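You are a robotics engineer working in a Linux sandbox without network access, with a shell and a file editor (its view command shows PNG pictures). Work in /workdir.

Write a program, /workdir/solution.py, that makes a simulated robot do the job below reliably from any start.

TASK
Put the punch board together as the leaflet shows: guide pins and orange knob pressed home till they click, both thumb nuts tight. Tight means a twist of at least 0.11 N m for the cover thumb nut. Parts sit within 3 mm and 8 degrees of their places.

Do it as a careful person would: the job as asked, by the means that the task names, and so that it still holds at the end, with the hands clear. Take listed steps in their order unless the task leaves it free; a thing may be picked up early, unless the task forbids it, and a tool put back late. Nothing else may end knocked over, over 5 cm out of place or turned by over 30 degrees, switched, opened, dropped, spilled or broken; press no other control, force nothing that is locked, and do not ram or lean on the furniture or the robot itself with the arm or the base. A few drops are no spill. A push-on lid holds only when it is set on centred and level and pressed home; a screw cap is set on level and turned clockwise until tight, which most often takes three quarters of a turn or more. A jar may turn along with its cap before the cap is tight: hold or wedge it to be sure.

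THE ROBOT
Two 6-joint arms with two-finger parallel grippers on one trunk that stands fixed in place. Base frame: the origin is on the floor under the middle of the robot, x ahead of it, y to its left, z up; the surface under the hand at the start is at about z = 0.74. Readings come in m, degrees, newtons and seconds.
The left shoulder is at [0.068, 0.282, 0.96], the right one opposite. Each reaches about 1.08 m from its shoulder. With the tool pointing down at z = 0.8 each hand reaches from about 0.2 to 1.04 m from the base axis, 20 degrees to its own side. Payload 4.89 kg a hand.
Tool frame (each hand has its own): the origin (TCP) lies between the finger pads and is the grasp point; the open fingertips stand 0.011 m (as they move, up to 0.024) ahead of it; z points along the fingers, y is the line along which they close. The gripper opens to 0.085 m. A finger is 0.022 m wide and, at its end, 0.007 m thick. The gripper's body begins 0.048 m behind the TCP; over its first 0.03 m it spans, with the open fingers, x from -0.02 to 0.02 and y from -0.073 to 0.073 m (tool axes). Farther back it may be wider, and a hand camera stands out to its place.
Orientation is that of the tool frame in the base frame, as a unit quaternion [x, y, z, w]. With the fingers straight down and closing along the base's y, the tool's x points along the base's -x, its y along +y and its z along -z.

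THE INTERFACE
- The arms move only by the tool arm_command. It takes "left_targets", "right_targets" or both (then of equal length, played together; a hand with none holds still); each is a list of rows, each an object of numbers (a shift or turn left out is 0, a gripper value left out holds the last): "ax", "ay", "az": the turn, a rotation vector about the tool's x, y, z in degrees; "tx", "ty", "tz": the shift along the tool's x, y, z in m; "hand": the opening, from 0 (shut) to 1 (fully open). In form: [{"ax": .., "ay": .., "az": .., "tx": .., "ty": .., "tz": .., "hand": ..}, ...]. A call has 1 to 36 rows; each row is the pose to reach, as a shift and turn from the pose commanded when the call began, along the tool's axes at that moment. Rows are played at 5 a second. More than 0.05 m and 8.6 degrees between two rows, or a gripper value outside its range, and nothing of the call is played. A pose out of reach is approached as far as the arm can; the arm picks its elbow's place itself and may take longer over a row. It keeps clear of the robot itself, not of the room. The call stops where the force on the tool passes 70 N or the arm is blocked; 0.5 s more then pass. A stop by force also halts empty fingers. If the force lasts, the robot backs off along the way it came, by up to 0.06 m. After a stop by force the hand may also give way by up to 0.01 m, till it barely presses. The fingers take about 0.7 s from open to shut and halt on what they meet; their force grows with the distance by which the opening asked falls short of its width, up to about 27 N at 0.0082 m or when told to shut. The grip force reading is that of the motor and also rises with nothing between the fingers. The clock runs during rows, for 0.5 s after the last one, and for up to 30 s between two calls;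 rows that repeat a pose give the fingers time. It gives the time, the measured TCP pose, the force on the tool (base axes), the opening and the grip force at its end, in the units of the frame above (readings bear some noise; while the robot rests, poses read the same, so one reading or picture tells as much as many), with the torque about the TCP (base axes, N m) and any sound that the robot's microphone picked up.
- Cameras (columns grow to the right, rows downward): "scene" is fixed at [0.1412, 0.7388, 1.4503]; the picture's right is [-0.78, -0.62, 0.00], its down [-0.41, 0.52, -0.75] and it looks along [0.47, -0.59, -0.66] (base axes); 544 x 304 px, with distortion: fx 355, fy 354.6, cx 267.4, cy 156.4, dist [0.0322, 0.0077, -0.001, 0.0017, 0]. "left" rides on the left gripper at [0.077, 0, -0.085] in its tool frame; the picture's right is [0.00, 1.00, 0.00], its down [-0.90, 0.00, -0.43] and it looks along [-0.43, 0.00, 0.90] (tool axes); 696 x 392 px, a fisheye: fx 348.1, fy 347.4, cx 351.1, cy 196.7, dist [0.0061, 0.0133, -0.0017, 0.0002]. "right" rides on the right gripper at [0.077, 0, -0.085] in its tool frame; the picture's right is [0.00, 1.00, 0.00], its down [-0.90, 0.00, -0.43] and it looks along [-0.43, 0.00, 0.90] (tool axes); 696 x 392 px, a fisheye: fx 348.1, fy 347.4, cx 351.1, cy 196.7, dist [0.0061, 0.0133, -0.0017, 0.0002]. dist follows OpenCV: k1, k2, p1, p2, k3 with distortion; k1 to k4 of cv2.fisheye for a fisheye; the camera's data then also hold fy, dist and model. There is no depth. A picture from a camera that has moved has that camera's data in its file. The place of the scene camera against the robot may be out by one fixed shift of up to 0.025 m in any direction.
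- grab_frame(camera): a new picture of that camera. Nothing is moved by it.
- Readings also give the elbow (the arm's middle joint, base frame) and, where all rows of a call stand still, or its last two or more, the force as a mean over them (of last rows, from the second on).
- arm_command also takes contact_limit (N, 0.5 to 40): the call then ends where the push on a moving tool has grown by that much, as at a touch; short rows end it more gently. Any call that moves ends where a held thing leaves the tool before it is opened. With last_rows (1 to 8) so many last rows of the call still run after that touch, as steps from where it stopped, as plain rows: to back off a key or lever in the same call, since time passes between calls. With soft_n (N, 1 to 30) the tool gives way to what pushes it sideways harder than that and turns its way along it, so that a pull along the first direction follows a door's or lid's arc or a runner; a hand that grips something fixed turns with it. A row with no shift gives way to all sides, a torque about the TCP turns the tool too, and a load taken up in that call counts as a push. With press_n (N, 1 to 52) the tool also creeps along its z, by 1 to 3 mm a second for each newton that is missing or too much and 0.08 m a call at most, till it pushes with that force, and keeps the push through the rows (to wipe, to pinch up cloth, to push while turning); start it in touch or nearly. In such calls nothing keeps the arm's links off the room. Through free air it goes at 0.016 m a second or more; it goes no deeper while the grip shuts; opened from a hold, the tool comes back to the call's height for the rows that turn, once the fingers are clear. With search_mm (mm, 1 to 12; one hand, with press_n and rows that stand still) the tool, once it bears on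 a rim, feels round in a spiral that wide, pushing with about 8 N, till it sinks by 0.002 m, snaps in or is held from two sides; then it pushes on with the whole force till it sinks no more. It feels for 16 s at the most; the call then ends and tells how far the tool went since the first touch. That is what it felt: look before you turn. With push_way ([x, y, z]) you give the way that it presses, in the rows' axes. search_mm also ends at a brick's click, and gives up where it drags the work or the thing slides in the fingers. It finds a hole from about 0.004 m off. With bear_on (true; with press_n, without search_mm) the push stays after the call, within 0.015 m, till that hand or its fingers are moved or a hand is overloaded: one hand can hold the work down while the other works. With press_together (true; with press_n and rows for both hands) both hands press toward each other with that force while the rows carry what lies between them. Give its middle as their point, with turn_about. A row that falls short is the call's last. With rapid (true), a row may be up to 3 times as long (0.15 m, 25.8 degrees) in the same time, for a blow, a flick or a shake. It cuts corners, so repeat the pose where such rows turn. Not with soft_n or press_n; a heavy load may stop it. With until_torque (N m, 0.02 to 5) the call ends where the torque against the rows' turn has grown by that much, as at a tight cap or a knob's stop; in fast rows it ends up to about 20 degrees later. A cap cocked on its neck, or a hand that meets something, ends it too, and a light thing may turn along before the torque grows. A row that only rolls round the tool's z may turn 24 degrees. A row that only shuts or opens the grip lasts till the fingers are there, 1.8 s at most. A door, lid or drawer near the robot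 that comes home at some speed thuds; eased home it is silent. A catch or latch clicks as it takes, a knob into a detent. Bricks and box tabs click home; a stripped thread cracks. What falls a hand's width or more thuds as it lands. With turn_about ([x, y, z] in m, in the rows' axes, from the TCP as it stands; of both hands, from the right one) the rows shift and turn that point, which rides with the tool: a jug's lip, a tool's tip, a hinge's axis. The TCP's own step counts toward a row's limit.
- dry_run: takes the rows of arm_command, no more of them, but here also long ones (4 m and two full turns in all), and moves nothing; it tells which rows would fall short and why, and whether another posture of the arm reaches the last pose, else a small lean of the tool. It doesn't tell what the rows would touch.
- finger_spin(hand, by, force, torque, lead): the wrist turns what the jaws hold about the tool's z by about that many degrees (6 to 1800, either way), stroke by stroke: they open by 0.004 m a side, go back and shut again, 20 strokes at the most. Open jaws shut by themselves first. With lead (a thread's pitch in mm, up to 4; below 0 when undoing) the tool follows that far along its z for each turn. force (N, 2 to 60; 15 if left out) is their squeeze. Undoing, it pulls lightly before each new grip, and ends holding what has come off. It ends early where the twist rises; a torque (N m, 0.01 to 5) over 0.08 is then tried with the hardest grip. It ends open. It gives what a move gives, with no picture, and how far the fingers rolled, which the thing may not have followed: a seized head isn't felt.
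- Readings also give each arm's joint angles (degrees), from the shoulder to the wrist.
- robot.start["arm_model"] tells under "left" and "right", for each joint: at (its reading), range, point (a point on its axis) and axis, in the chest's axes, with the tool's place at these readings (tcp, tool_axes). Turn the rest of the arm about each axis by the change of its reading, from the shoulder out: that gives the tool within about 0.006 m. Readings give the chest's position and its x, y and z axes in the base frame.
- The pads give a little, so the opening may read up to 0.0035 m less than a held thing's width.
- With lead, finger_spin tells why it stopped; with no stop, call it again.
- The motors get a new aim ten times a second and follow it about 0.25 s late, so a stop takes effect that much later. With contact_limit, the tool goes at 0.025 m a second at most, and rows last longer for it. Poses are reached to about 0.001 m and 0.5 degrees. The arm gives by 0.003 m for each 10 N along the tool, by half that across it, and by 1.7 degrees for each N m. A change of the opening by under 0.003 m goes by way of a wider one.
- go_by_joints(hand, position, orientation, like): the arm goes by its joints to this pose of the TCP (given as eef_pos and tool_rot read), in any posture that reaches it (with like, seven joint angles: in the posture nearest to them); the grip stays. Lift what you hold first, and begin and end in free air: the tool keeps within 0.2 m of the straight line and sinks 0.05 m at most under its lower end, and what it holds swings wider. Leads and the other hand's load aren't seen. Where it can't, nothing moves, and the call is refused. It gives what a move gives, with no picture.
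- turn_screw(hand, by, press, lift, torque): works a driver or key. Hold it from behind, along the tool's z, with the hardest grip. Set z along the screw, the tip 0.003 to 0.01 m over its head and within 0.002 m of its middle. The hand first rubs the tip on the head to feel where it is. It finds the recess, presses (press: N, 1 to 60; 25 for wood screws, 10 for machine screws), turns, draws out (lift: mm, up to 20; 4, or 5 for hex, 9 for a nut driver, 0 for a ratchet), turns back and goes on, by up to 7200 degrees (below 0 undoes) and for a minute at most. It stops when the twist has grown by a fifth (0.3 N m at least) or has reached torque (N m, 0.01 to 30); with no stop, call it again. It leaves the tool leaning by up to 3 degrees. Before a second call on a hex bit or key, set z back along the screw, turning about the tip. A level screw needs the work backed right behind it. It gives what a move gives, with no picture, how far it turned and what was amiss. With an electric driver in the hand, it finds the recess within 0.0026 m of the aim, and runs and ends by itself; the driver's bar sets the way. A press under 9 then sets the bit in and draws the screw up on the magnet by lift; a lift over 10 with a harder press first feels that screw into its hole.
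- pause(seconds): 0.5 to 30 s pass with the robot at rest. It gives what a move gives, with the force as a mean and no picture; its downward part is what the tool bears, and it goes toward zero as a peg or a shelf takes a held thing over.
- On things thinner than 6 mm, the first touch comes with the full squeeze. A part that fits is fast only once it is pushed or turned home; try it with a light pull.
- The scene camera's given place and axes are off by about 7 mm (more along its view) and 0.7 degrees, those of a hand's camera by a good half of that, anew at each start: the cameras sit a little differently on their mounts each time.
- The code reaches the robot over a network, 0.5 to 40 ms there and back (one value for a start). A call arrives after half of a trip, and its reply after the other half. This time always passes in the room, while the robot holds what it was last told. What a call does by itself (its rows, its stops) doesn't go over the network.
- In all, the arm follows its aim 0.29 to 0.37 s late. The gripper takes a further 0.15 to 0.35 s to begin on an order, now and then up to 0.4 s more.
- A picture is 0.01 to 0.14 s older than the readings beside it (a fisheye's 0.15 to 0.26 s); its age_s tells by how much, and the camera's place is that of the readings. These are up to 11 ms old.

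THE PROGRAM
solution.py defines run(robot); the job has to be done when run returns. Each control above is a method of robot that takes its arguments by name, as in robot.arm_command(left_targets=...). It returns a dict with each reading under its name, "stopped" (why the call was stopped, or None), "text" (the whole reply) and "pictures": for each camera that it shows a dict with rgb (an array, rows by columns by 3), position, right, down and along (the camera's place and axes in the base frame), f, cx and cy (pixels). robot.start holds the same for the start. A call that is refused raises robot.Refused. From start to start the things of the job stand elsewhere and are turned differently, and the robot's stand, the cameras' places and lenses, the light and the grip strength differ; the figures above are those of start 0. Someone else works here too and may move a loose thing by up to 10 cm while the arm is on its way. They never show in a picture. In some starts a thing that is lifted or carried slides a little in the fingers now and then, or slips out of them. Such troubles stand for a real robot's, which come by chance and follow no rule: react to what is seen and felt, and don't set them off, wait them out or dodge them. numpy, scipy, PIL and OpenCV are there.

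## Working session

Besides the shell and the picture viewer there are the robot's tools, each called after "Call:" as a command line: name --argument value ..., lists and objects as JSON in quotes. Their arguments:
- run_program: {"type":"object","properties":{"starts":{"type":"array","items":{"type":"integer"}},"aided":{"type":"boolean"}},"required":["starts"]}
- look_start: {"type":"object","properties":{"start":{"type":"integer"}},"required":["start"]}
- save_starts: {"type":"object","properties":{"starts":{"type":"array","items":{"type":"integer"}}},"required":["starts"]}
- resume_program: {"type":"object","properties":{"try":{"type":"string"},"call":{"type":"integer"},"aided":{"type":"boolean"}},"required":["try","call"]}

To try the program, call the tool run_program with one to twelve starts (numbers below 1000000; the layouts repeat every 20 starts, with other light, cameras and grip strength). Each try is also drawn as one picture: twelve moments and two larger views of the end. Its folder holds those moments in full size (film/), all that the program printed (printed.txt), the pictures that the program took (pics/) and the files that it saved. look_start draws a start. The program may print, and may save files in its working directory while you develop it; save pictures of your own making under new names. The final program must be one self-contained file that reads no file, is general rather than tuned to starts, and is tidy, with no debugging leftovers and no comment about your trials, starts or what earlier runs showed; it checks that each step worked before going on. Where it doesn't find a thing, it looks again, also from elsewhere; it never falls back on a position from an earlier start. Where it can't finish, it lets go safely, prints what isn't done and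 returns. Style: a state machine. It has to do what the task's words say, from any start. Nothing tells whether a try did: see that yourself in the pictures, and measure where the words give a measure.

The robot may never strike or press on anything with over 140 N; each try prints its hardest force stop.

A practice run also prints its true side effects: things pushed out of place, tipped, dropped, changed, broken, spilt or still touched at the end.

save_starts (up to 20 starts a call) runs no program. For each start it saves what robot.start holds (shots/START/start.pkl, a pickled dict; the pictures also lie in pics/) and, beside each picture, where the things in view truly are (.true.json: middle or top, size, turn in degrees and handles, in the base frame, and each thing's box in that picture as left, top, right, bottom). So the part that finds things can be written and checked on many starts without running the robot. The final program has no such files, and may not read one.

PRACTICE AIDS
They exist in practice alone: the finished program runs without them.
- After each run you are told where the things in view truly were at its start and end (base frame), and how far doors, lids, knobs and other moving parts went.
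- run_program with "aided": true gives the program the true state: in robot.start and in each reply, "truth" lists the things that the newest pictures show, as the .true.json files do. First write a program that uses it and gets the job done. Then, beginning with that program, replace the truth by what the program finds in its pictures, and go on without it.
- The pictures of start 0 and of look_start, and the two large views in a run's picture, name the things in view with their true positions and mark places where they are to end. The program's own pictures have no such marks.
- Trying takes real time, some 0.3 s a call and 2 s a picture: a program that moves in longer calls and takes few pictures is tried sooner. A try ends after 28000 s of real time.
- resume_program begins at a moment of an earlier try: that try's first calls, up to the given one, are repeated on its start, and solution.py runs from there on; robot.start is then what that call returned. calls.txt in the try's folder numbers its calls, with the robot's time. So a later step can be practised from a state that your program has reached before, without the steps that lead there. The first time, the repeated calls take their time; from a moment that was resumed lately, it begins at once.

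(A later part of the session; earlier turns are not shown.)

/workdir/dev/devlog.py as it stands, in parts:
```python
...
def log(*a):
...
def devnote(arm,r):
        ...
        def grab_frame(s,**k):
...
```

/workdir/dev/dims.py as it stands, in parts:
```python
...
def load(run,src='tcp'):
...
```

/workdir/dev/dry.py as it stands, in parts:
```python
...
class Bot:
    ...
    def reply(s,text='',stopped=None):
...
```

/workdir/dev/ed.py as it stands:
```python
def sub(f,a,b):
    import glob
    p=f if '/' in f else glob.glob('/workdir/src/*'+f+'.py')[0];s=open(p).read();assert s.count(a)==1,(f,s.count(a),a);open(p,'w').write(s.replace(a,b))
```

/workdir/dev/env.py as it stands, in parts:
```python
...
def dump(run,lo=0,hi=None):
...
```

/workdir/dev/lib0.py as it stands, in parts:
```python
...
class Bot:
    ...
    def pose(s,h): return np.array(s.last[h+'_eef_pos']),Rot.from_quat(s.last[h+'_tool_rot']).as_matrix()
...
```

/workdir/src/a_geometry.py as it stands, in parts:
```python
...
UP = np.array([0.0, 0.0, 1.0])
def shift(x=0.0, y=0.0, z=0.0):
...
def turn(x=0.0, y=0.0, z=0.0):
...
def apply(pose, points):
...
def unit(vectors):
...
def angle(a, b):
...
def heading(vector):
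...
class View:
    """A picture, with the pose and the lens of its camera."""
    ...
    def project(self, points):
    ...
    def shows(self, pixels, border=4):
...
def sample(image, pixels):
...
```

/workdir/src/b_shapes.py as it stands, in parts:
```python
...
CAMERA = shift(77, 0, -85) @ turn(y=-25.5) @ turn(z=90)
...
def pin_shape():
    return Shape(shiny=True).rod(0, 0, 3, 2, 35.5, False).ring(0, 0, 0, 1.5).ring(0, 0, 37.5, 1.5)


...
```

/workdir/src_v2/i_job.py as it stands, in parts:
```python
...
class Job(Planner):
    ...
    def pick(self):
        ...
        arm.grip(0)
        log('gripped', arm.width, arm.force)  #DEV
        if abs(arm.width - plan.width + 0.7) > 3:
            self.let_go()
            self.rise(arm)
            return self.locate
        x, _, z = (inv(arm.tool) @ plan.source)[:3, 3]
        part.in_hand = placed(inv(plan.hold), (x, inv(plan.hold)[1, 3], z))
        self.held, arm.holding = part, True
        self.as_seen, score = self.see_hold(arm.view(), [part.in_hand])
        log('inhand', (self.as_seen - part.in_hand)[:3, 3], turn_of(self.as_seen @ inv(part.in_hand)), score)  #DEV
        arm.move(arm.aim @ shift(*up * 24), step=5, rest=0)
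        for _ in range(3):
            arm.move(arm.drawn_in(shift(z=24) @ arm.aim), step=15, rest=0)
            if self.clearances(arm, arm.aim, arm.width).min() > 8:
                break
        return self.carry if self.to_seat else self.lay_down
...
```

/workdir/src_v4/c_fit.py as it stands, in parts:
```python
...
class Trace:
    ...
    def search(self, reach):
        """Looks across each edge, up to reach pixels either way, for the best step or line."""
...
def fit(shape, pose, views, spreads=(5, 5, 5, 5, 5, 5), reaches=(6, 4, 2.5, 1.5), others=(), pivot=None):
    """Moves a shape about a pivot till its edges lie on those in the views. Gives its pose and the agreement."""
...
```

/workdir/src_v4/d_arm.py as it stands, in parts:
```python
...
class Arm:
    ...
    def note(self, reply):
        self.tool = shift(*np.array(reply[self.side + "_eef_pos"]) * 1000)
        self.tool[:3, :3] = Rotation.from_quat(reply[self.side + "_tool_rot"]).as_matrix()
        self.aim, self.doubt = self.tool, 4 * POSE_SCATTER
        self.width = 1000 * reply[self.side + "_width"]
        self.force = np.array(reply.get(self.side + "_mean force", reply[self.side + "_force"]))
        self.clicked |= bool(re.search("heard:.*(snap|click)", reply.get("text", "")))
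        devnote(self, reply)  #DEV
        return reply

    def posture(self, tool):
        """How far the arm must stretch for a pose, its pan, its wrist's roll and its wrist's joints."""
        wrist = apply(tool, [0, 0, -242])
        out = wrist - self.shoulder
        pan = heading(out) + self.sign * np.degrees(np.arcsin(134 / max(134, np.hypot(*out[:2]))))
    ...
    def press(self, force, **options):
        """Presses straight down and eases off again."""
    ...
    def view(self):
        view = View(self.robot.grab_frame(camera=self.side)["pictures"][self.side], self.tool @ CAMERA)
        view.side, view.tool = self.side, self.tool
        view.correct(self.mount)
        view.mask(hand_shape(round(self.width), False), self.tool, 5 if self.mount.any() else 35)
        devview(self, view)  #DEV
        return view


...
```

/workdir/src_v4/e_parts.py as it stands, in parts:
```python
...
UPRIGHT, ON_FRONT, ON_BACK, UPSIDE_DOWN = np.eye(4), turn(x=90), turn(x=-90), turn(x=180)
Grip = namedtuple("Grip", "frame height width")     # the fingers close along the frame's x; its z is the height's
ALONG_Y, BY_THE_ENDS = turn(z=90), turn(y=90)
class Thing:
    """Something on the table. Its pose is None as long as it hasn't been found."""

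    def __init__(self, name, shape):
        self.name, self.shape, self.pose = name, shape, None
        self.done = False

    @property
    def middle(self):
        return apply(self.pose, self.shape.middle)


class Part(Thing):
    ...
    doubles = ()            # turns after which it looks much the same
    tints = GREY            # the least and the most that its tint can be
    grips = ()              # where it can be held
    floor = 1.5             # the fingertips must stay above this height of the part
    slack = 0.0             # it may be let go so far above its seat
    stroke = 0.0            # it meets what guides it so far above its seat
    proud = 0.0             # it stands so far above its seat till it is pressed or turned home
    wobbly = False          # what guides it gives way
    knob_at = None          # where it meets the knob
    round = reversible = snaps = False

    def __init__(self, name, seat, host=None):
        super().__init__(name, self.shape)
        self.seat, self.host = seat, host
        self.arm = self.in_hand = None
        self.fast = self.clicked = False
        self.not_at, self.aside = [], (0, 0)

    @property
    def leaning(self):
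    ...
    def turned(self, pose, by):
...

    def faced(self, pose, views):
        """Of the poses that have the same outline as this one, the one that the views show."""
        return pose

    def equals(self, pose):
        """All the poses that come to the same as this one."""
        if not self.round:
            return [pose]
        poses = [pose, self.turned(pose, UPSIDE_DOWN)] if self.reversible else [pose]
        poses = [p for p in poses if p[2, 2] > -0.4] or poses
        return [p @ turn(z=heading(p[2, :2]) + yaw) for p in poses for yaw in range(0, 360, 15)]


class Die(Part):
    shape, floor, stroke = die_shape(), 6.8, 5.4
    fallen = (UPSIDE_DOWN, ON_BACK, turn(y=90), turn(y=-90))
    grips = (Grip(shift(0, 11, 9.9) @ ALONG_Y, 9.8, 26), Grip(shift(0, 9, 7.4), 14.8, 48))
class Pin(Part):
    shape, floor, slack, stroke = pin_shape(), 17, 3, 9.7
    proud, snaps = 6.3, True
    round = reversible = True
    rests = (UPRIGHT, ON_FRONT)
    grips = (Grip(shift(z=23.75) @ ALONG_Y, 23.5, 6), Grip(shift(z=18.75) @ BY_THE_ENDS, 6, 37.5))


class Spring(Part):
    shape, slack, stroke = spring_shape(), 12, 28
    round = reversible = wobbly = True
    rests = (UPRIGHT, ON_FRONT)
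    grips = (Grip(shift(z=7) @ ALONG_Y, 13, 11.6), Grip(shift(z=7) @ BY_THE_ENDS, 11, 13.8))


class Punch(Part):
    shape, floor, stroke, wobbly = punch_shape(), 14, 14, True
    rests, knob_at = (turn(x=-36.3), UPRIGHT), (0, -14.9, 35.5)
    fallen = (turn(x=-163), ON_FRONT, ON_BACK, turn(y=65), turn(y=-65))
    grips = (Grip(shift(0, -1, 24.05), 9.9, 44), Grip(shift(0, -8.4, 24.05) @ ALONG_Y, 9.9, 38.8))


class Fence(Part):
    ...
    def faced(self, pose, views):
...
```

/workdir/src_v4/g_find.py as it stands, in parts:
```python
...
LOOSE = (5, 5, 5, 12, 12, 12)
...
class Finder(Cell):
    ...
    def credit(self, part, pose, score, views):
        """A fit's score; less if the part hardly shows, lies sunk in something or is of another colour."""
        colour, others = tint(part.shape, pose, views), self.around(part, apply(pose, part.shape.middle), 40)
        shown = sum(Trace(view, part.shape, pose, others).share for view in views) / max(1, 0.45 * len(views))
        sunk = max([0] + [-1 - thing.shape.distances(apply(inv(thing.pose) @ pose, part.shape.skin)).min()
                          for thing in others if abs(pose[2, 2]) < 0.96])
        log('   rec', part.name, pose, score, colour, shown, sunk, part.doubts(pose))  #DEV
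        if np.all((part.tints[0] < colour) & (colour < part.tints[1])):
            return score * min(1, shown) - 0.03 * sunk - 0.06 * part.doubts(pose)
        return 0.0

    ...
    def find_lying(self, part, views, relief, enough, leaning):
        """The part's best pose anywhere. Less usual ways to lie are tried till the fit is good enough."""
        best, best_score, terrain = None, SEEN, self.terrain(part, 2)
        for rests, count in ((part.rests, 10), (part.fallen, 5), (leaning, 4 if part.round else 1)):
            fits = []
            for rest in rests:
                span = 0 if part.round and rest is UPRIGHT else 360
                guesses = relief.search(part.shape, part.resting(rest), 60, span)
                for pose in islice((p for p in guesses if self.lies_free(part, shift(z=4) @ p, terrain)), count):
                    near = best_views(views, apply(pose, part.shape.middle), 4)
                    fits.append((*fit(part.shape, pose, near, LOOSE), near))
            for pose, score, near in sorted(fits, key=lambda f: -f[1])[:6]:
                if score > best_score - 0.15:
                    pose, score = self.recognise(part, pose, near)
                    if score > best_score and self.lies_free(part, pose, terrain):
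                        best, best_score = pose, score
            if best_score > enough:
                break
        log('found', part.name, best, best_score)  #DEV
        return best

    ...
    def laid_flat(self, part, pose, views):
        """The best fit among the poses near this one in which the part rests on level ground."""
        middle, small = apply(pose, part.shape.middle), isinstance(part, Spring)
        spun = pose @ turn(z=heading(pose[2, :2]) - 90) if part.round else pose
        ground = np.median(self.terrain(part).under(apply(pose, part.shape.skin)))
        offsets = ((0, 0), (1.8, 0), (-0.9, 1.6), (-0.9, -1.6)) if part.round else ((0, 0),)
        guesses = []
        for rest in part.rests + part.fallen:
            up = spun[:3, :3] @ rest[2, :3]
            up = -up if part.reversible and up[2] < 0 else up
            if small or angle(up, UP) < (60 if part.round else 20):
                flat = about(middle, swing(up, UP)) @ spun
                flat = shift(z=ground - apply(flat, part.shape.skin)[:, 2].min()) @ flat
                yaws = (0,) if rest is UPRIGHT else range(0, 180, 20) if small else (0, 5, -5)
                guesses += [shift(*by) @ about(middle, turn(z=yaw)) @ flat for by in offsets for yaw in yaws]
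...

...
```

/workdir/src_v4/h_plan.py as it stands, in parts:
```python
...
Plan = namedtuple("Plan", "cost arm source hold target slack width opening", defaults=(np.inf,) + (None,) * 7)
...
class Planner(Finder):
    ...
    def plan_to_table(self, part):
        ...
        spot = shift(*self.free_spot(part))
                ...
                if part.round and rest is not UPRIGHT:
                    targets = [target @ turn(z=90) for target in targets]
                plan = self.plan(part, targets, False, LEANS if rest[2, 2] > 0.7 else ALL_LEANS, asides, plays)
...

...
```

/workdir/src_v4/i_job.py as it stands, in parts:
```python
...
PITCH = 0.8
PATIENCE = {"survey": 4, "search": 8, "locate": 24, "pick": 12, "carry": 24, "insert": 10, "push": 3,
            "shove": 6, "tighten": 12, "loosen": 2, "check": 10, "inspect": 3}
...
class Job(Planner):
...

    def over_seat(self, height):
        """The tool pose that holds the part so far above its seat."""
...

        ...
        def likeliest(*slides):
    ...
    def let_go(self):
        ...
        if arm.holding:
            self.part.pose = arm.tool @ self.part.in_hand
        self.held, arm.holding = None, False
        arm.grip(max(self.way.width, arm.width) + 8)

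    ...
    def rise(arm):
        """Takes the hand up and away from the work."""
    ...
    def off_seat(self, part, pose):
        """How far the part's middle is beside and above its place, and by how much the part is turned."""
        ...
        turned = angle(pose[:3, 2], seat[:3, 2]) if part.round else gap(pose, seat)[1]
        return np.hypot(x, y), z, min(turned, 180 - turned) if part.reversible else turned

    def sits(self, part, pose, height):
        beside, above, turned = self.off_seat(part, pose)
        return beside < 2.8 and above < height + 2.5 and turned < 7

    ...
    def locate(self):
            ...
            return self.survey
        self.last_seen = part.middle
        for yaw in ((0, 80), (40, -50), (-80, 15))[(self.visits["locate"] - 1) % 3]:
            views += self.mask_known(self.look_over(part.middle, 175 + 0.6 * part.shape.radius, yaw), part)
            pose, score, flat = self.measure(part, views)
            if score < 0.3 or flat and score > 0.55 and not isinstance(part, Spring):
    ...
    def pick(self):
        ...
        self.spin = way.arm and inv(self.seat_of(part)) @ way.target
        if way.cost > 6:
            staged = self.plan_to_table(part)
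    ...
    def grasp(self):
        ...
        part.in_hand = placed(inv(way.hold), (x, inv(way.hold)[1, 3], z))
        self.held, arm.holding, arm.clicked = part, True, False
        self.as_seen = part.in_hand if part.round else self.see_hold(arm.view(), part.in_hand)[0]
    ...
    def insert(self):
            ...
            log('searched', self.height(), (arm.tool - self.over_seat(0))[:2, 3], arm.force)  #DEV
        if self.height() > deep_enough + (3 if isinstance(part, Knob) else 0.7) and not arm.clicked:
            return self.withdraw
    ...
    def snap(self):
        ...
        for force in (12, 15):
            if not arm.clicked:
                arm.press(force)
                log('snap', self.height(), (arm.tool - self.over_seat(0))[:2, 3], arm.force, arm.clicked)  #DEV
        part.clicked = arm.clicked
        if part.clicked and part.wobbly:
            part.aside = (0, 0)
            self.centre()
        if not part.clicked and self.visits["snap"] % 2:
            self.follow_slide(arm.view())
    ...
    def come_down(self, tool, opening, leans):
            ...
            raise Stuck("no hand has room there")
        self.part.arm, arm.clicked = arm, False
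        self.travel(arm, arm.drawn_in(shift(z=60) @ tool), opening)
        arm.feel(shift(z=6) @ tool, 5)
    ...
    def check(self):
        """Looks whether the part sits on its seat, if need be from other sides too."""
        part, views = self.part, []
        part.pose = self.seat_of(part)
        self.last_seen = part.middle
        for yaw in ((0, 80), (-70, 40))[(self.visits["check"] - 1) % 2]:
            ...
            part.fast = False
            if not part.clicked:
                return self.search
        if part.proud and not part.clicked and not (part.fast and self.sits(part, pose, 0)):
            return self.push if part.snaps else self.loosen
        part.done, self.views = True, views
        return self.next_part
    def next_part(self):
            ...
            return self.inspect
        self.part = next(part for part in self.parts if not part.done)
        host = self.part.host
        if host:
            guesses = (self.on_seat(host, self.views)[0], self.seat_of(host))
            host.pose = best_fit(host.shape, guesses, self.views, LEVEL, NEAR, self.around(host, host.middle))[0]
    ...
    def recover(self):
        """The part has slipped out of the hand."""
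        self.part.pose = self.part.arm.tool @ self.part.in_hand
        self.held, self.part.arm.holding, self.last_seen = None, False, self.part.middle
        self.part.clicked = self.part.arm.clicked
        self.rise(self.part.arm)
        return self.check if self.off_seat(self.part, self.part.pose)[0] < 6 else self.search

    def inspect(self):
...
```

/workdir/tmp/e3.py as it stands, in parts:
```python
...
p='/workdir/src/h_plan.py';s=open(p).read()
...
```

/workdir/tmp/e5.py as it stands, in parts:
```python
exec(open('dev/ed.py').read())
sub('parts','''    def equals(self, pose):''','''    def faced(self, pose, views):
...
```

View /workdir/tmp/a.png

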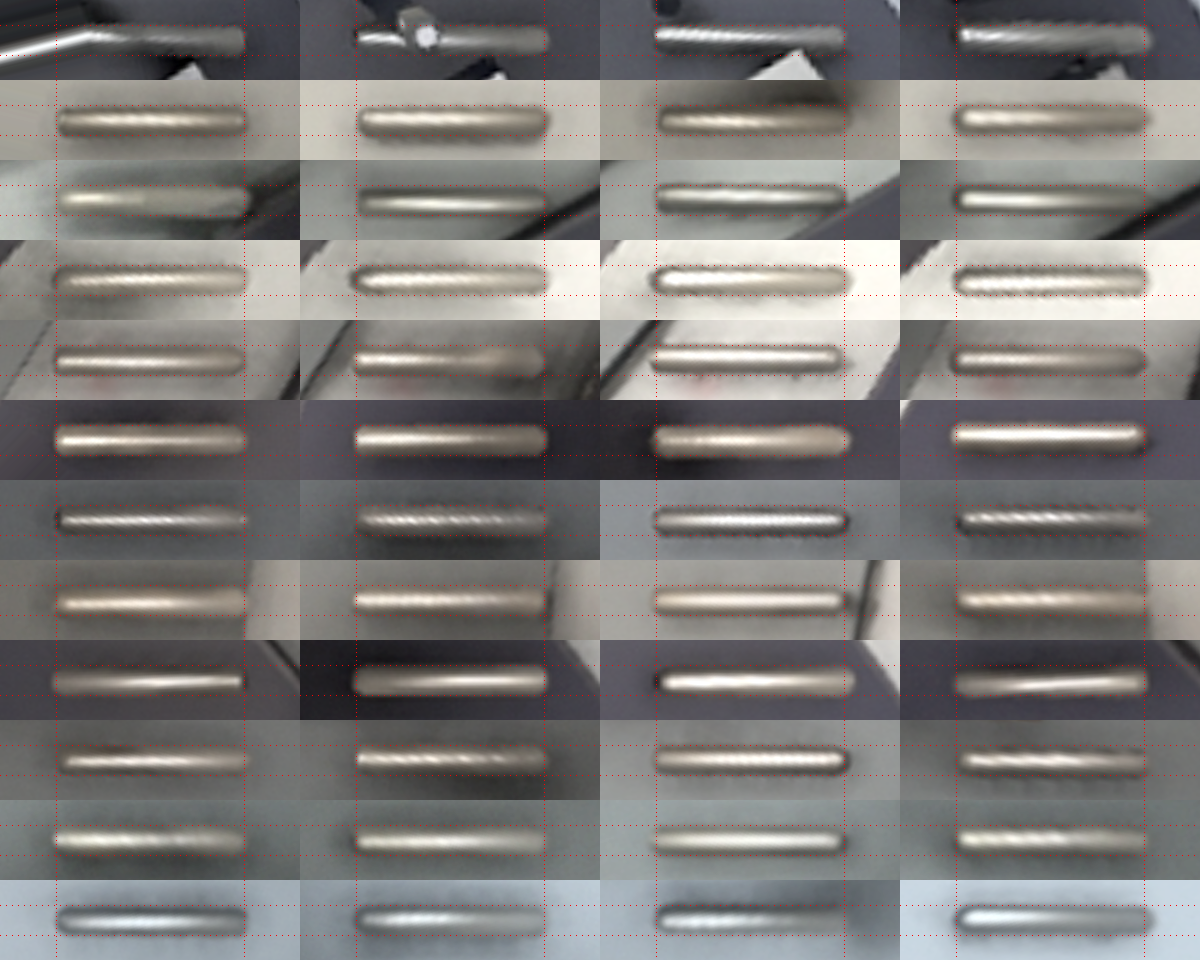

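```bash
cd /workdir && python3 - <<'E'
exec(open('dev/ed.py').read())
sub('parts','''    def faced(self, pose, views):
        """Of the poses that have the same outline as this one, the one that the views show."""
        return pose

    def equals(self, pose):
        """All the poses that come to the same as this one."""
        if not self.round:
            return [pose]
        poses = [pose, self.turned(pose, UPSIDE_DOWN)] if self.reversible else [pose]
        poses = [p for p in poses if p[2, 2] > -0.4] or poses
        return [p @ turn(z=heading(p[2, :2]) + yaw) for p in poses for yaw in range(0, 360, 15)]
''','''    def faced(self, pose, views):
        """Of the poses that have the same outline as this one, the likeliest."""
        return pose

    def likeness(self, pose, views):
        """What its surface, as the views show it, adds to the belief in the part or takes from it."""
        return 0.0

    def equals(self, pose):
        """All the poses that come to the same as this one."""
        if not self.round:
            return [pose]
        poses = [pose, self.turned(pose, UPSIDE_DOWN)] if self.reversible else [pose]
        poses = [p for p in poses if p[2, 2] > -0.4] or poses
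        return [p @ turn(z=heading(p[2, :2]) + yaw) for p in poses for yaw in range(0, 360, 15)]
''')
sub('parts','''    grips = (Grip(shift(z=23.75) @ ALONG_Y, 23.5, 6), Grip(shift(z=18.75) @ BY_THE_ENDS, 6, 37.5))
''','''    grips = (Grip(shift(z=23.75) @ ALONG_Y, 23.5, 6), Grip(shift(z=18.75) @ BY_THE_ENDS, 6, 37.5))

    def likeness(self, pose, views):
        sideways = [view for view in views if abs(angle(view.eye - pose[:3, 3], pose[:3, 2]) - 90) < 35]
        return 0.4 * np.mean([self.gleam(pose, view) for view in sideways]) - 0.16 if sideways else 0.0

    @staticmethod
    def gleam(pose, view):
        """The share of the pin's length along which its axis is lighter than both its sides, and not beyond it."""
        axis = apply(pose, np.outer(np.r_[-13:-3, 4:34, 41:51], UP))
        across = unit(np.cross(pose[:3, 2], view.eye - pose[:3, 3]))
        pixels = view.project(axis + np.outer((-2.7, 2.7, -0.6, 0.6), across)[:, None])
        light = np.log(sample(view.rgb, pixels).mean(-1) + 8)
        ridge = np.clip(10 * (light[2:].min(0) - light[:2].max(0)), 0, 1) * view.shows(pixels).all(0)
        return max(0, ridge[10:40].mean() - max(ridge[:10].mean(), ridge[40:].mean()))
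''')
sub('find','''            return score * min(1, shown) - 0.03 * sunk''','''            return (score + part.likeness(pose, views)) * min(1, shown) - 0.03 * sunk''')
sub('find','''                    fits.append((*fit(part.shape, pose, near, LOOSE), near))
''','''                    pose, score = fit(part.shape, pose, near, LOOSE)
                    fits.append((pose, score + part.likeness(pose, near), near))
''')
E
(python3 tmp/lp3.py 0 > tmp/o0 2>&1 & python3 tmp/lp3.py 1 > tmp/o1 2>&1; wait); sort tmp/o0 tmp/o1; sed -i 's/Shape(shiny=True)/Shape(shiny=False)/' src/b_shapes.py; echo; (python3 tmp/lp3.py 0 > tmp/o0 2>&1 & python3 tmp/lp3.py 1 > tmp/o1 2>&1; wait); sort tmp/o0 tmp/o1
```

```text
013_start43 52 rank [[0]] true 0.68 false 0.44 (array([ 0.2, -0.3,  1.3]), 91) 6s
013_start43 63 rank [[0]] true 0.36 false 0.51 (array([ 181.8, -233.2,  -10.2]), 91) 6s
013_start43 87 rank [[0]] true 0.71 false 0.00 (array([ 0.7, -0.4,  1.2]), 94) 5s
013_start53 49 rank [[0]] true 0.90 false 0.00 (array([-0.3,  0.3,  0.7]), 91) 2s
016_start67 44 rank [[0]] true 0.84 false 0.00 (array([-0.3,  0.6,  1.7]), 89) 2s
017_start101 51 rank [[0]] true 0.99 false 0.00 (array([-0.7, -0.1,  0.8]), 93) 2s
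017_start102 56 rank [[0]] true 0.86 false 0.00 (array([ 0.4, -0.4,  0.8]), 89) 2s
017_start102 65 rank [[0]] true 0.73 false 0.00 (array([ 0.1,  0.2, -0.6]), 90) 5s
017_start104 105 rank [[]] true 0.00 false 0.52 (array([  18.6, -329.5,   10.1]), 164) 5s
017_start104 120 rank [[]] true 0.00 false 0.00 None 5s
017_start104 57 rank [[0]] true 0.86 false 0.00 (array([0.4, 1.3, 0.2]), 88) 2s
017_start104 95 rank [[]] true 0.00 false 0.53 (array([1025.8, -230.1,  740.1]), 87) 5s
017_start105 54 rank [[0]] true 0.72 false 0.00 (array([-0.2,  0.2,  1.7]), 89) 2s
017_start106 44 rank [[0]] true 0.68 false 0.00 (array([ 0.2, -0.5,  0.5]), 86) 5s
017_start106 64 rank [[0]] true 0.82 false 0.00 (array([0.1, 0.4, 0.4]), 90) 2s
017_start107 45 rank [[0]] true 0.71 false 0.00 (array([ 0.3, -0.5,  0.2]), 94) 2s
017_start109 75 rank [[0]] true 0.83 false 0.00 (array([-0.4, -0.2,  0.7]), 88) 2s

013_start43 52 rank [[0]] true 0.49 false 0.46 (array([ 1. , -1.1,  3.4]), 75) 6s
013_start43 63 rank [[1]] true 0.00 false 0.56 (array([ 163.3, -230.6,  -10.2]), 90) 7s
013_start43 87 rank [[0]] true 0.63 false 0.00 (array([ 0.2, -0.6, -0.1]), 91) 6s
013_start53 49 rank [[0]] true 0.82 false 0.00 (array([-0.2,  0.1,  0.3]), 88) 2s
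016_start67 44 rank [[1]] true 0.83 false 0.00 (array([-0.3,  0.5,  1.2]), 90) 2s
017_start101 51 rank [[0]] true 0.96 false 0.00 (array([-0.4,  0. ,  0.3]), 93) 2s
017_start102 56 rank [[0]] true 0.75 false 0.00 (array([-0.1, -0.6,  1.7]), 83) 2s
017_start102 65 rank [[0]] true 0.75 false 0.00 (array([ 0.2,  0.2, -1.2]), 90) 4s
017_start104 105 rank [[]] true 0.00 false 0.53 (array([  18.6, -329.5,   10.1]), 164) 5s
017_start104 120 rank [[]] true 0.00 false 0.00 None 4s
017_start104 57 rank [[0]] true 0.00 false 0.00 None 5s
017_start104 95 rank [[]] true 0.00 false 0.52 (array([ 855.1, -113.2,  757.8]), 100) 5s
017_start105 54 rank [[0]] true 0.00 false 0.38 None 4s
017_start106 44 rank [[0]] true 0.50 false 0.00 None 6s
017_start106 64 rank [[1]] true 0.34 false 0.34 None 5s
017_start107 45 rank [[5]] true 0.37 false 0.44 None 4s
017_start109 75 rank [[0]] true 0.81 false 0.00 (array([-0.3, -0.4,  0.3]), 85) 2s
```

```bash
cd /workdir && sed -i 's/Shape(shiny=False)/Shape(shiny=True)/' src/b_shapes.py && python3 - <<'E'
exec(open('dev/ed.py').read())
sub('parts','''        sideways = [view for view in views if abs(angle(view.eye - pose[:3, 3], pose[:3, 2]) - 90) < 35]
        return 0.4 * np.mean([self.gleam(pose, view) for view in sideways]) - 0.16 if sideways else 0.0
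''','''        gleams = [self.gleam(pose, view) for view in views if 55 < angle(view.eye - pose[:3, 3], pose[:3, 2]) < 125]
        return 0.4 * np.mean(gleams or [0.2]) - 0.16 if abs(pose[2, 2]) < 0.98 else 0.0
''')
E
for r in 101 102 105 106 107 109; do echo == $r; awk '/STATE/{p=($0~/guide pin/)} p' runs/017_start$r/log.txt | grep -E "located|hover|slide|home|snap |INJECT|touch|plan " | cut -c1-200 | awk '/INJECT/{q=1} q' | head -22; done
```

```text
== 101
[138 t299 v51] INJECT 27 32
[159 t340 v59] located (886.7 56.1 743.0 | -33.2 -0.0 90.0) [876.46  40.42 743.  ] True TRUE [877.  40. 743.] tilt 90 z [0.739, 0.747]
[159 t340 v59] plan False 0.97 left hold (22.9 -0.0 23.8 | 180.0 90.0 0.0) pick (879.2 44.6 765.9 | -123.2 0.0 -180.0) put (710.0 170.5 771.9 | -180.0 0.0 -180.0) 20 0
[162 t349 v60] hover (886.9 55.9 743.2 | -33.4 0.0 90.5) 0.73 0.30
[169 t365 v61] slide False [ 0.    0.17 -0.5 ] [-0.  0.  0.] 0.60 w 5.90 expect [704.27 171.77 764.77] TRUE [704. 172. 765.] tilt 89 z [0.761, 0.77]
[182 t390 v65] located (687.0 170.9 749.0 | 90.4 -0.0 90.0) [705.71 171.07 749.02] True TRUE [705. 171. 749.] tilt 90 z [0.746, 0.752]
[182 t390 v65] plan True 8.98 right hold (22.2 -0.0 39.9 | -0.0 38.0 180.0) pick (684.6 170.9 771.2 | 0.4 -52.0 -180.0) put (808.6 -38.1 789.7 | -147.8 37.7 179.6) 20 0
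[186 t410 v66] hover (687.4 170.8 748.9 | 90.3 -0.0 89.7) 0.64 0.50
[193 t424 v67] slide False [-0.   0.1 -0. ] [-0. -0.  0.] 0.63 w 6.00 expect [827.29 -25.87 799.5 ] TRUE [828. -26. 800.] tilt 1 z [0.781, 0.819]
[195 t429 v67] home 6.32 [-0.03 -0.02] [ 1.3 -0.6  1.1]
[195 t429 v67] STATE snap right guide pin
[199 t436 v67] snap -0.08 [0.17 0.18] [0.46 0.18 0.78] True
== 102
== 105
[135 t272 v54] INJECT 10 23
[158 t310 v64] located (642.6 282.0 749.0 | 6.3 0.0 90.0) [644.61 263.35 749.01] True TRUE [648. 266. 749.] tilt 90 z [0.745, 0.753]
[158 t310 v64] plan True 8.70 left hold (22.2 -0.0 39.9 | -0.0 38.0 180.0) pick (642.3 284.4 771.2 | -83.7 -52.0 180.0) put (657.8 110.7 790.1 | -124.9 37.8 179.6) 20 0
[161 t325 v65] hover (642.2 283.1 749.0 | 6.3 -0.0 90.2) 0.42 1.16
[168 t337 v66] slide False [-0.   -0.19 -0.  ] [ 0. -0. -0.] 0.36 w 6.00 expect [670.96 128.87 797.05] TRUE [671. 129. 799.] tilt 178 z [0.78, 0.818]
[171 t345 v66] home -1.87 [-0.12 -0.11] [-1.3 -0.4  2.3]
[171 t345 v66] STATE snap left guide pin
[174 t350 v66] snap -1.47 [0.58 0.99] [-0.16 -0.78 -0.31] False
[177 t356 v66] snap -2.37 [1.48 0.29] [ 0.15 -0.02  1.05] False
[178 t356 v67] slide False [-0.   -0.01 -0.  ] [-0. -0.  0.] 0.56 w 5.60 expect [671.57 129.45 766.51] TRUE [671. 129. 769.] tilt 178 z [0.75, 0.788]
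[188 t377 v69] touch [0.18 0.25 0.19] [670.5 133.3 811.9]
[213 t423 v73] located (625.0 470.1 746.0 | -90.0 -0.1 0.2) [624.94 470.17 764.72] True TRUE [625. 470. 765.] tilt 0 z [0.746, 0.784]
[213 t423 v73] plan True 0.53 left hold (0.0 -0.0 41.3 | -0.0 0.0 180.0) pick (624.9 470.2 787.3 | -157.4 0.1 -179.8) put (695.6 122.1 791.1 | 171.0 -0.6 180.0) 20 0
[216 t428 v74] hover (625.3 470.0 746.0 | -90.0 -0.2 0.2) 0.63 0.33
[222 t442 v75] slide False [ 0.    0.09 -0.5 ] [0. 0. 0.] 0.44 w 6.20 expect [696.05 121.33 799.12] TRUE [696. 122. 799.] tilt 1 z [0.78, 0.818]
[224 t448 v75] home 6.44 [-0.1  -0.02] [0.6 0.2 0.8]
[224 t448 v75] STATE snap right guide pin
[227 t453 v75] snap 0.14 [ 0.1  -0.42] [ 0.35 -0.15  0.63] True
== 106
[108 t228 v44] INJECT 17 30
[131 t266 v54] located (770.3 195.7 753.0 | -18.7 -0.0 90.0) [764.26 177.98 753.01] True TRUE [766. 178. 753.] tilt 90 z [0.749, 0.757]
[131 t266 v54] plan True 8.59 left hold (22.2 -0.0 39.9 | -0.0 38.0 180.0) pick (771.1 198.0 775.2 | -108.7 -52.0 -180.0) put (704.3 27.9 789.8 | -160.0 37.5 179.8) 20 0
[134 t280 v55] hover (770.5 195.9 753.0 | -19.8 0.0 90.0) 0.49 0.30
[141 t292 v56] slide False [-0.3  -0.07 -0.4 ] [ 0.  0. -0.] 0.48 w 6.00 expect [726.1   34.98 798.83] TRUE [726.  35. 799.] tilt 180 z [0.78, 0.818]
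[144 t299 v56] home 0.40 [ 0.2  -0.07] [0.4 0.3 0.9]
[144 t299 v56] STATE snap left guide pin
[147 t304 v56] snap 0.50 [-0.   -0.27] [0.53 0.1  1.6 ] False
[150 t310 v56] snap 0.40 [0.5  0.33] [-0.58 -0.64  1.58] False
[151 t310 v57] slide False [-0.3  0.  -0.4] [-0.  0. -0.] 0.59 w 6.00 expect [725.34  35.67 768.78] TRUE [725.  36. 769.] tilt 179 z [0.75, 0.788]
[161 t330 v59] touch [-0.04  0.29  0.34] [726.6  39.4 811.9]
[186 t376 v63] located (732.5 467.9 746.0 | -91.4 0.1 0.1) [732.47 467.9  764.7 ] True TRUE [732. 468. 765.] tilt 0 z [0.746, 0.784]
[186 t376 v63] plan True 0.57 left hold (0.0 -0.0 41.3 | -0.0 0.0 180.0) pick (732.4 467.9 787.2 | -160.3 0.2 180.0) put (715.3 59.7 790.7 | 128.3 0.0 179.4) 20 0
[189 t381 v64] hover (733.3 467.6 746.0 | -91.4 0.0 0.0) 0.67 0.85
[194 t393 v64] INJECT 12 32
[213 t422 v72] located (817.1 307.2 749.0 | 4.6 0.0 90.0) [818.6  288.56 749.01] True TRUE [822. 288. 749.] tilt 90 z [0.746, 0.752]
[213 t422 v72] plan False 2.10 left hold (21.4 -0.0 18.8 | -90.0 0.0 90.0) pick (818.6 288.6 770.4 | -175.4 0.0 180.0) put (697.5 268.3 770.4 | 180.0 0.0 180.0) 51.50 0
[216 t431 v73] hover (817.2 306.4 749.0 | 4.0 -0.0 90.1) 0.42 0.81
[223 t443 v74] slide True [ 0.02 -0.   -4.5 ] [ 0.  0. -0.] 0.67 w 37.90 expect [696.89 269.12 765.61] TRUE [700. 269. 766.] tilt 90 z [0.762, 0.769]
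[232 t458 v76] located (700.9 250.5 749.0 | 179.4 -0.0 90.0) [701.12 269.26 749.01] True TRUE [701. 269. 749.] tilt 90 z [0.745, 0.753]
[232 t458 v76] plan True 8.69 left hold (22.2 -0.0 39.9 | -0.0 38.0 180.0) pick (701.3 290.4 771.2 | -90.6 -52.0 -180.0) put (693.3 56.5 789.1 | -171.9 38.5 179.6) 20 0
[235 t470 v77] hover (701.1 250.3 749.1 | 179.5 0.0 90.3) 0.68 0.30
== 107
[109 t234 v45] INJECT 6 28
[132 t272 v55] located (638.3 277.9 749.0 | 5.3 -0.0 90.0) [639.99 259.27 749.01] True TRUE [640. 260. 749.] tilt 90 z [0.745, 0.753]
[132 t272 v55] plan True 8.46 left hold (22.2 -0.0 39.9 | -0.0 38.0 180.0) pick (641.9 238.2 771.2 | 95.3 -52.0 180.0) put (767.7 56.4 789.9 | 178.8 37.7 179.9) 20 0
[135 t285 v56] hover (638.3 277.4 748.9 | 4.6 -0.0 89.8) 0.65 0.57
[142 t298 v57] slide False [0.61 0.38 0.79] [-0. -0.  0.] 0.36 w 5.90 expect [790.92  56.67 797.76] TRUE [791.  57. 797.] tilt 3 z [0.778, 0.816]
[145 t305 v57] home 2.87 [-0.82  0.14] [ 0.1 -0.1 -2.5]
[145 t305 v57] STATE snap left guide pin
[149 t312 v57] snap 1.07 [-0.82 -0.06] [ 0.35 -0.26 -0.91] True
[160 t331 v61] located (625.2 419.9 745.9 | -89.9 -0.0 0.0) [625.18 419.93 764.64] True TRUE [625. 420. 765.] tilt 0 z [0.746, 0.784]
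[160 t331 v61] plan True 0.59 left hold (0.0 -0.0 41.3 | -0.0 0.0 180.0) pick (625.2 419.9 787.2 | -160.2 0.0 -180.0) put (791.8 30.1 791.4 | 118.4 -0.2 180.0) 20 0
[163 t336 v62] hover (625.8 420.2 745.9 | -89.9 -0.2 -0.1) 0.48 0.67
[170 t357 v63] slide False [ 0.   0.1 -1. ] [ 0. -0. -0.] 0.56 w 6.00 expect [791.37  30.28 809.04] TRUE [792.  30. 809.] tilt 0 z [0.79, 0.828]
[172 t363 v63] home 6.20 [ 0.03 -0.06] [0.9 0.3 0. ]
[172 t363 v63] STATE snap right guide pin
[175 t368 v63] snap -0.10 [ 0.43 -0.36] [ 0.59 -0.01 -0.41] True
== 109
[141 t289 v56] INJECT 24 28
[170 t344 v68] located (821.6 24.2 749.9 | -158.7 -0.0 0.0) [821.63  24.16 768.61] True TRUE [822.  24. 769.] tilt 0 z [0.75, 0.788]
[170 t344 v68] plan True 0.46 left hold (0.0 -0.0 41.3 | -0.0 0.0 180.0) pick (821.6 24.2 791.1 | -167.9 0.0 -180.0) put (794.2 -43.3 791.0 | 115.5 0.0 -179.4) 20 0
[173 t350 v69] hover (822.1 24.2 749.9 | -158.7 -0.1 -0.2) 0.67 0.48
[179 t361 v70] slide True [ 0.01  0.09 -1.5 ] [ 0. -0. -0.] 0.59 w 6.30 expect [794.58 -43.95 797.51] TRUE [795. -44. 798.] tilt 1 z [0.779, 0.817]
[181 t366 v70] home 6.51 [0.71 0.24] [ 0.3 -0.6 -0.5]
[181 t366 v70] STATE snap left guide pin
[184 t371 v70] snap -0.99 [ 0.71 -0.46] [ 1.99 -1.92  1.46] True
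[195 t390 v74] located (622.4 326.5 746.0 | -88.5 0.3 0.1) [622.35 326.45 764.74] True TRUE [622. 326. 765.] tilt 0 z [0.746, 0.784]
[195 t390 v74] plan True 0.59 left hold (0.0 -0.0 41.3 | -0.0 0.0 180.0) pick (622.3 326.3 787.3 | 171.6 0.1 179.7) put (797.0 -69.5 790.7 | 108.8 -0.7 -179.8) 20 0
[198 t396 v75] hover (622.9 326.4 746.0 | -88.5 0.4 0.1) 0.61 0.51
[203 t411 v75] INJECT 23 34
[222 t440 v83] located (852.6 93.4 743.0 | 136.1 -0.0 90.0) [865.64 106.95 743.  ] True TRUE [866. 107. 743.] tilt 90 z [0.74, 0.747]
[222 t440 v83] plan True 9.34 left hold (23.6 -0.0 39.0 | -0.0 45.0 180.0) pick (851.6 92.4 766.6 | 46.1 -45.0 180.0) put (774.7 -77.1 788.5 | -162.3 44.8 179.0) 20 0
[225 t452 v84] hover (853.2 93.4 743.0 | 136.2 0.0 89.9) 0.78 0.53
[232 t466 v85] slide False [0.7  0.27 0.71] [-0. -0.  0.] 0.66 w 6.20 expect [796.64 -68.62 808.68] TRUE [797. -69. 808.] tilt 1 z [0.789, 0.827]
[234 t472 v85] home 6.53 [ 0.24 -0.2 ] [-0.1  0.1  0.1]
[234 t472 v85] STATE snap right guide pin
[238 t478 v85] snap -0.97 [ 0.64 -0.1 ] [ 0.23  0.22 -1.07] True
```

```bash
cd /workdir && cat dev/truth.py | head -30; cat tmp/pins3.py | head -30; python3 - <<'E'
import json,glob
for s in range(20):
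    seen={}
    for f in glob.glob(f'shots/{s}/pics/*.true.json'):
        d=json.load(open(f))
        for t in (d if isinstance(d,list) else d.get('things',[])):
            seen[(t['name'],tuple(t['centre']))]=t
    o=[(t['name'],t['centre'],t.get('tilt'),t.get('yaw')) for t in seen.values() if t.get('tilt',0)>10 and 'notch' not in t['name'] and 'leaf' not in t['name']]
    if o: print(s,o,[(t['name'],t['centre'],t.get('yaw')) for t in seen.values() if 'board' in t['name'] and 'punch' not in t['name']])
E
```

```text
import json,pickle,numpy as np
def truth(s):
    T={}
    for c in ['scene','left','right']:
        for t in json.load(open(f'/workdir/shots/{s}/pics/000_{c}.true.json'))['things']:
            k=(t['name'],tuple(t.get('centre',t.get('top',[]))))
            T.setdefault(k,dict(t,seen=[]))['seen'].append(c[0])
    return [T[k] for k in sorted(T)]
if __name__=='__main__':
    for s in range(20):
        d=pickle.load(open(f'/workdir/shots/{s}/start.pkl','rb'))
        print('==',s,d['pictures']['scene']['position'],d['pictures']['left']['rgb'].shape,d['pictures']['left']['f'],d['pictures']['right']['f'],d['pictures']['left']['model'],d['chest position'])
        print('  '+'; '.join(f"{t['name'].replace('punch parts ','').replace('punch board ','').replace('brown scoring ','').replace('cover thumb ','').replace('orange push ','')} {t['centre'][0]:.2f},{t['centre'][1]:.2f} y{t['yaw']:.0f}"+(f" T{t['tilt']}" if t['tilt'] else '') for t in truth(s)))
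exec(open('dev/env.py').read())
import re
for run in '101 105 106 107 108 109'.split():
    run='017_start'+run;D=pickle.load(open(f'runs/{run}/dump.pkl','rb'));S=D['snaps']
    R={}
    for l in open(f'runs/{run}/replies.txt'):
        m=re.match(r'#(\d+) .*?_eef_pos: (\[.*?\])',l)
        if m: R[int(m[1])]=np.array(eval(m[2]))*1000
    for k in (1,2,3,4):
        Q=[s for s in S if s['part']==k];rec=[s for s in Q if s['state']=='recover']
        if len(rec)!=1: continue
        G=[Plan(*s['way']) for s in Q if s['state']=='grasp' and s['n']>rec[0]['n']];first=[Plan(*s['way']) for s in Q if s['state']=='grasp' and s['n']<rec[0]['n']][-1]
        if abs(G[0].source[2,2])>.5: print(run,k,'stood');continue
        e=[s for s in Q if s['state']=='insert'][-1];x=D['views'][e['v']-1];t=min([t for t in x['truth'] if ('guide' if k<3 else 'spring') in t['name']],key=lambda t:np.linalg.norm(np.array(t['centre'])*1000-x['tool'][:3,3]))
        sign=1 if t['tilt']<90 else -1
        for a,b in zip(G,G[1:]): sign*=np.sign(a.target[:3,2]@b.source[:3,2])
        top=sign*G[0].source[:3,2];trav=unit((first.target-first.source)[:3,3]*(1,1,0));mid=apply(G[0].source,leaflet_parts()[k].shape.middle)
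        print(run,k,'top vs travel %d'%angle(top,trav),'from hand',(mid-R[rec[0]['n']]).round(),'travel',trav.round(1))
2 [('cover thumb nut', [0.59, -0.417, 0.751], 90, 173.0)] []
7 [('cover thumb nut', [0.565, -0.187, 0.75], 37, 64.0)] []
8 [('coil spring', [0.786, 0.196, 0.746], 90, -10.0)] []
12 [('orange push knob', [0.544, -0.495, 0.756], 13, -67.0)] []
13 [('orange push knob', [0.675, -0.425, 0.757], 20, 15.0)] []
15 [('die block', [0.869, 0.431, 0.754], 14, -73.0)] []
16 [('inch fence', [0.573, 0.242, 0.751], 11, -77.0)] []
```

```bash
cd /workdir && python3 - <<'E'
exec(open('dev/ed.py').read())
sub('parts','''    knob_at = None          # where it meets the knob
    round = reversible = snaps = False
''','''    knob_at = None          # where it meets the knob
    twin_ends = False       # its top and its foot look alike
    round = snaps = False
''')
sub('parts','''        self.fast = self.clicked = False
        self.not_at, self.aside = [], (0, 0)
''','''        self.top = None     # the direction in which its top should point, by what has happened to it
        self.fast, self.not_at, self.aside = False, [], (0, 0)
''')
sub('parts','''        """Of the poses that have the same outline as this one, the likeliest."""
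        return pose
''','''        """Of the poses that have the same outline as this one, the likeliest."""
        return self.turned(pose, UPSIDE_DOWN) if self.twin_ends and pose[:3, 2] @ (self.top + 0.3 * UP) < 0 else pose
''')
sub('parts','''        if not self.round:
            return [pose]
        poses = [pose, self.turned(pose, UPSIDE_DOWN)] if self.reversible else [pose]
        poses = [p for p in poses if p[2, 2] > -0.4] or poses
        return [p @ turn(z=heading(p[2, :2]) + yaw) for p in poses for yaw in range(0, 360, 15)]
''','''        return [pose @ turn(z=heading(pose[2, :2]) + yaw) for yaw in range(0, 360, 15)] if self.round else [pose]
''')
sub('parts','''    round = reversible = True
    rests = (UPRIGHT, ON_FRONT)
''','''    round = twin_ends = True
    rests = (ON_FRONT, UPRIGHT)
''')
sub('parts','round = reversible = wobbly','round = twin_ends = wobbly')
sub('find','part.reversible','part.twin_ends')
sub('plan','''[target @ turn(z=90) for target in targets]''','''[target @ turn(z=90) for target in targets if target[0, 2] < 0.1]''')
sub('job','''        return np.hypot(x, y), z, min(turned, 180 - turned) if part.reversible else turned
''','''        return np.hypot(x, y), z, turned
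''')
sub('job','beside < 2.8 and above','beside < 2.8 + height / 4 and above')
sub('job','''    def over_seat(self, height):''','''    @property
    def clicked(self):
        return self.part.snaps and any(arm.clicked for arm in self.arms)

    def over_seat(self, height):''')
sub('job','''            self.part.pose = arm.tool @ self.part.in_hand
        self.held, arm.holding = None, False
''','''            self.part.pose = arm.tool @ self.part.in_hand
        self.held, arm.holding, self.part.top = None, False, self.part.pose[:3, 2]
''')
sub('job','''        self.last_seen = part.middle
        for yaw in ((0, 80), (40, -50)''','''        self.last_seen = part.middle
        if part.top is None:        # if it doesn't stand, it has toppled off its board
            part.top = unit(min((part.middle - board.middle for board in self.boards), key=np.linalg.norm))
        for yaw in ((0, 80), (40, -50)''')
sub('job','''        if way.cost > 6:''','''        if way.cost > (11 if part.rests[0] is ON_FRONT else 6):''')
sub('job','''        self.held, arm.holding, arm.clicked = part, True, False''','''        self.held, arm.holding = part, True''')
sub('job','''0.7) and not arm.clicked:''','''0.7) and not self.clicked:''')
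sub('job','''            if not arm.clicked:
                arm.press(force)
                log('snap\'''','''            if not self.clicked:
                arm.press(force)
                log('snap\'''')
sub('job','''        part.clicked = arm.clicked
        if part.clicked and part.wobbly:''','''        if self.clicked and part.wobbly:''')
sub('job','''        if not part.clicked and self.visits["snap"] % 2:''','''        if not self.clicked and self.visits["snap"] % 2:''')
sub('job','''        self.part.arm, arm.clicked = arm, False
''','''        self.part.arm = arm
''')
sub('job','''            if not arm.clicked:
                arm.press(force)
        part.fast, part.clicked = True, arm.clicked
''','''            if not self.clicked:
                arm.press(force)
        part.fast = True
''')
sub('job','''        """Looks whether the part sits on its seat, if need be from other sides too."""''','''        """Looks whether the part sits on its seat, if need be from other sides too.

        A part that went home without its click is taken out again; if its ends look alike, it was upside down.
        """''')
sub('job','''            if not part.clicked:
                return self.search
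        if part.proud and not part.clicked and not (part.fast and self.sits(part, pose, 0)):
            return self.push if part.snaps else self.loosen
''','''            if not self.clicked:
                return self.search
        if part.proud and not self.clicked:
            if not (part.fast and self.sits(part, pose, 0)):
                return self.push if part.snaps else self.loosen
            if part.snaps:
                part.fast, part.top = False, -UP
                part.pose = part.faced(pose, views)
                return self.pick
''')
sub('job','''        self.part = next(part for part in self.parts if not part.done)
''','''        self.part = next(part for part in self.parts if not part.done)
        for arm in self.arms:
            arm.clicked = False
''')
sub('job','''        """The part has slipped out of the hand."""
        self.part.pose = self.part.arm.tool @ self.part.in_hand
        self.held, self.part.arm.holding, self.last_seen = None, False, self.part.middle
        self.part.clicked = self.part.arm.clicked
        self.rise(self.part.arm)
        return self.check if self.off_seat(self.part, self.part.pose)[0] < 6 else self.search
''','''        """The part has slipped out of the hand. If it has toppled, then most likely the way it was going."""
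        part, going = self.part, unit((self.way.target - self.way.source)[:3, 3] * (1, 1, 0))
        part.pose = part.arm.tool @ part.in_hand
        part.top = part.pose[:3, 2] + part.pose[2, 2] * going
        self.held, part.arm.holding, self.last_seen = None, False, part.middle
        self.rise(part.arm)
        return self.check if self.off_seat(part, part.pose)[0] < 6 else self.search
''')
sub('job','"push": 3','"push": 5')
sub('arm','''        self.clicked |= bool(re.search("heard:.*(snap|click)", reply.get("text", "")))
        devnote(self, reply)  #DEV
        return reply
''','''        devnote(self, reply)  #DEV
        return self.listen(reply)

    def listen(self, reply):
        self.clicked |= bool(re.search("heard:.*(snap|click)", reply.get("text", "")))
        return reply
''')
sub('arm','''        view = View(self.robot.grab_frame(camera=self.side)["pictures"][self.side], self.tool @ CAMERA)''','''        view = View(self.listen(self.robot.grab_frame(camera=self.side))["pictures"][self.side], self.tool @ CAMERA)''')
E
grep -n "clicked" src/*.py | grep -v DEV; for r in runs/01[567]_*; do grep -oh "heard:[^|]*" $r/replies.txt; done | sed 's/[0-9.]\+/N/g' | sort | uniq -c | sort -rn | head -12
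python3 - <<'E'
import os;os.chdir('/workdir')
exec(open('dev/env.py').read())
for run in ['017_start108','016_start68']:
    D=pickle.load(open(f'runs/{run}/dump.pkl','rb'));S=D['snaps']
    for k in (3,4):
        Q=[s for s in S if s['part']==k];G=[Plan(*s['way']) for s in Q if s['state']=='grasp']
        if abs(G[0].source[2,2])>.5: continue
        e=[s for s in Q if s['state']=='insert'][-1];x=D['views'][e['v']-1];t=min([t for t in x['truth'] if 'spring' in t['name']],key=lambda t:np.linalg.norm(np.array(t['centre'])*1000-x['tool'][:3,3]))
        sign=1 if t['tilt']<90 else -1
        for a,b in zip(G,G[1:]): sign*=np.sign(a.target[:3,2]@b.source[:3,2])
        sign*=np.sign(G[-1].target[2,2])
        print(run,k,[s['state'] for s in Q],'top',sign*G[0].source[:3,2],[G[0].source[:3,3]-b['pose'][:3,3] for b in Q[0]['things'][2:4]])
E
```

```text
src/d_arm.py:20:        self.holding = self.clicked = False
src/d_arm.py:34:        self.clicked |= bool(re.search("heard:.*(snap|click)", reply.get("text", "")))
src/i_job.py:34:    def clicked(self):
src/i_job.py:35:        return self.part.snaps and any(arm.clicked for arm in self.arms)
src/i_job.py:319:        if self.height() > deep_enough + (3 if isinstance(part, Knob) else 0.7) and not self.clicked:
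src/i_job.py:360:            if not self.clicked:
src/i_job.py:363:        if self.clicked and part.wobbly:
src/i_job.py:366:        if not self.clicked and self.visits["snap"] % 2:
src/i_job.py:383:        """Presses with a shut finger on top of a part that hasn't clicked yet."""
src/i_job.py:390:            if not self.clicked:
src/i_job.py:439:            if not self.clicked:
src/i_job.py:441:        if part.proud and not self.clicked:
src/i_job.py:458:            arm.clicked = False
     56 heard: snap
     14 heard: snap 
017_start108 3 ['locate', 'pick', 'grasp', 'lay_down', 'locate', 'pick', 'grasp', 'carry', 'recover', 'search', 'locate', 'pick', 'grasp', 'carry', 'insert', 'release', 'check', 'next_part'] top [ 0.16  0.99 -0.  ] [array([ -20.52, -149.02,    5.8 ]), array([-10.62, 473.68,   5.8 ])]
016_start68 4 ['locate', 'survey', 'take_stock', 'survey', 'take_stock', 'locate', 'pick', 'locate', 'search', 'locate', 'pick', 'grasp', 'lay_down', 'locate', 'pick', 'grasp', 'carry', 'insert', 'release', 'check', 'next_part'] top [-0.2  -0.98  0.  ] [array([ -54.07, -215.33,    5.8 ]), array([-43.39, 407.22,   5.8 ])]
```

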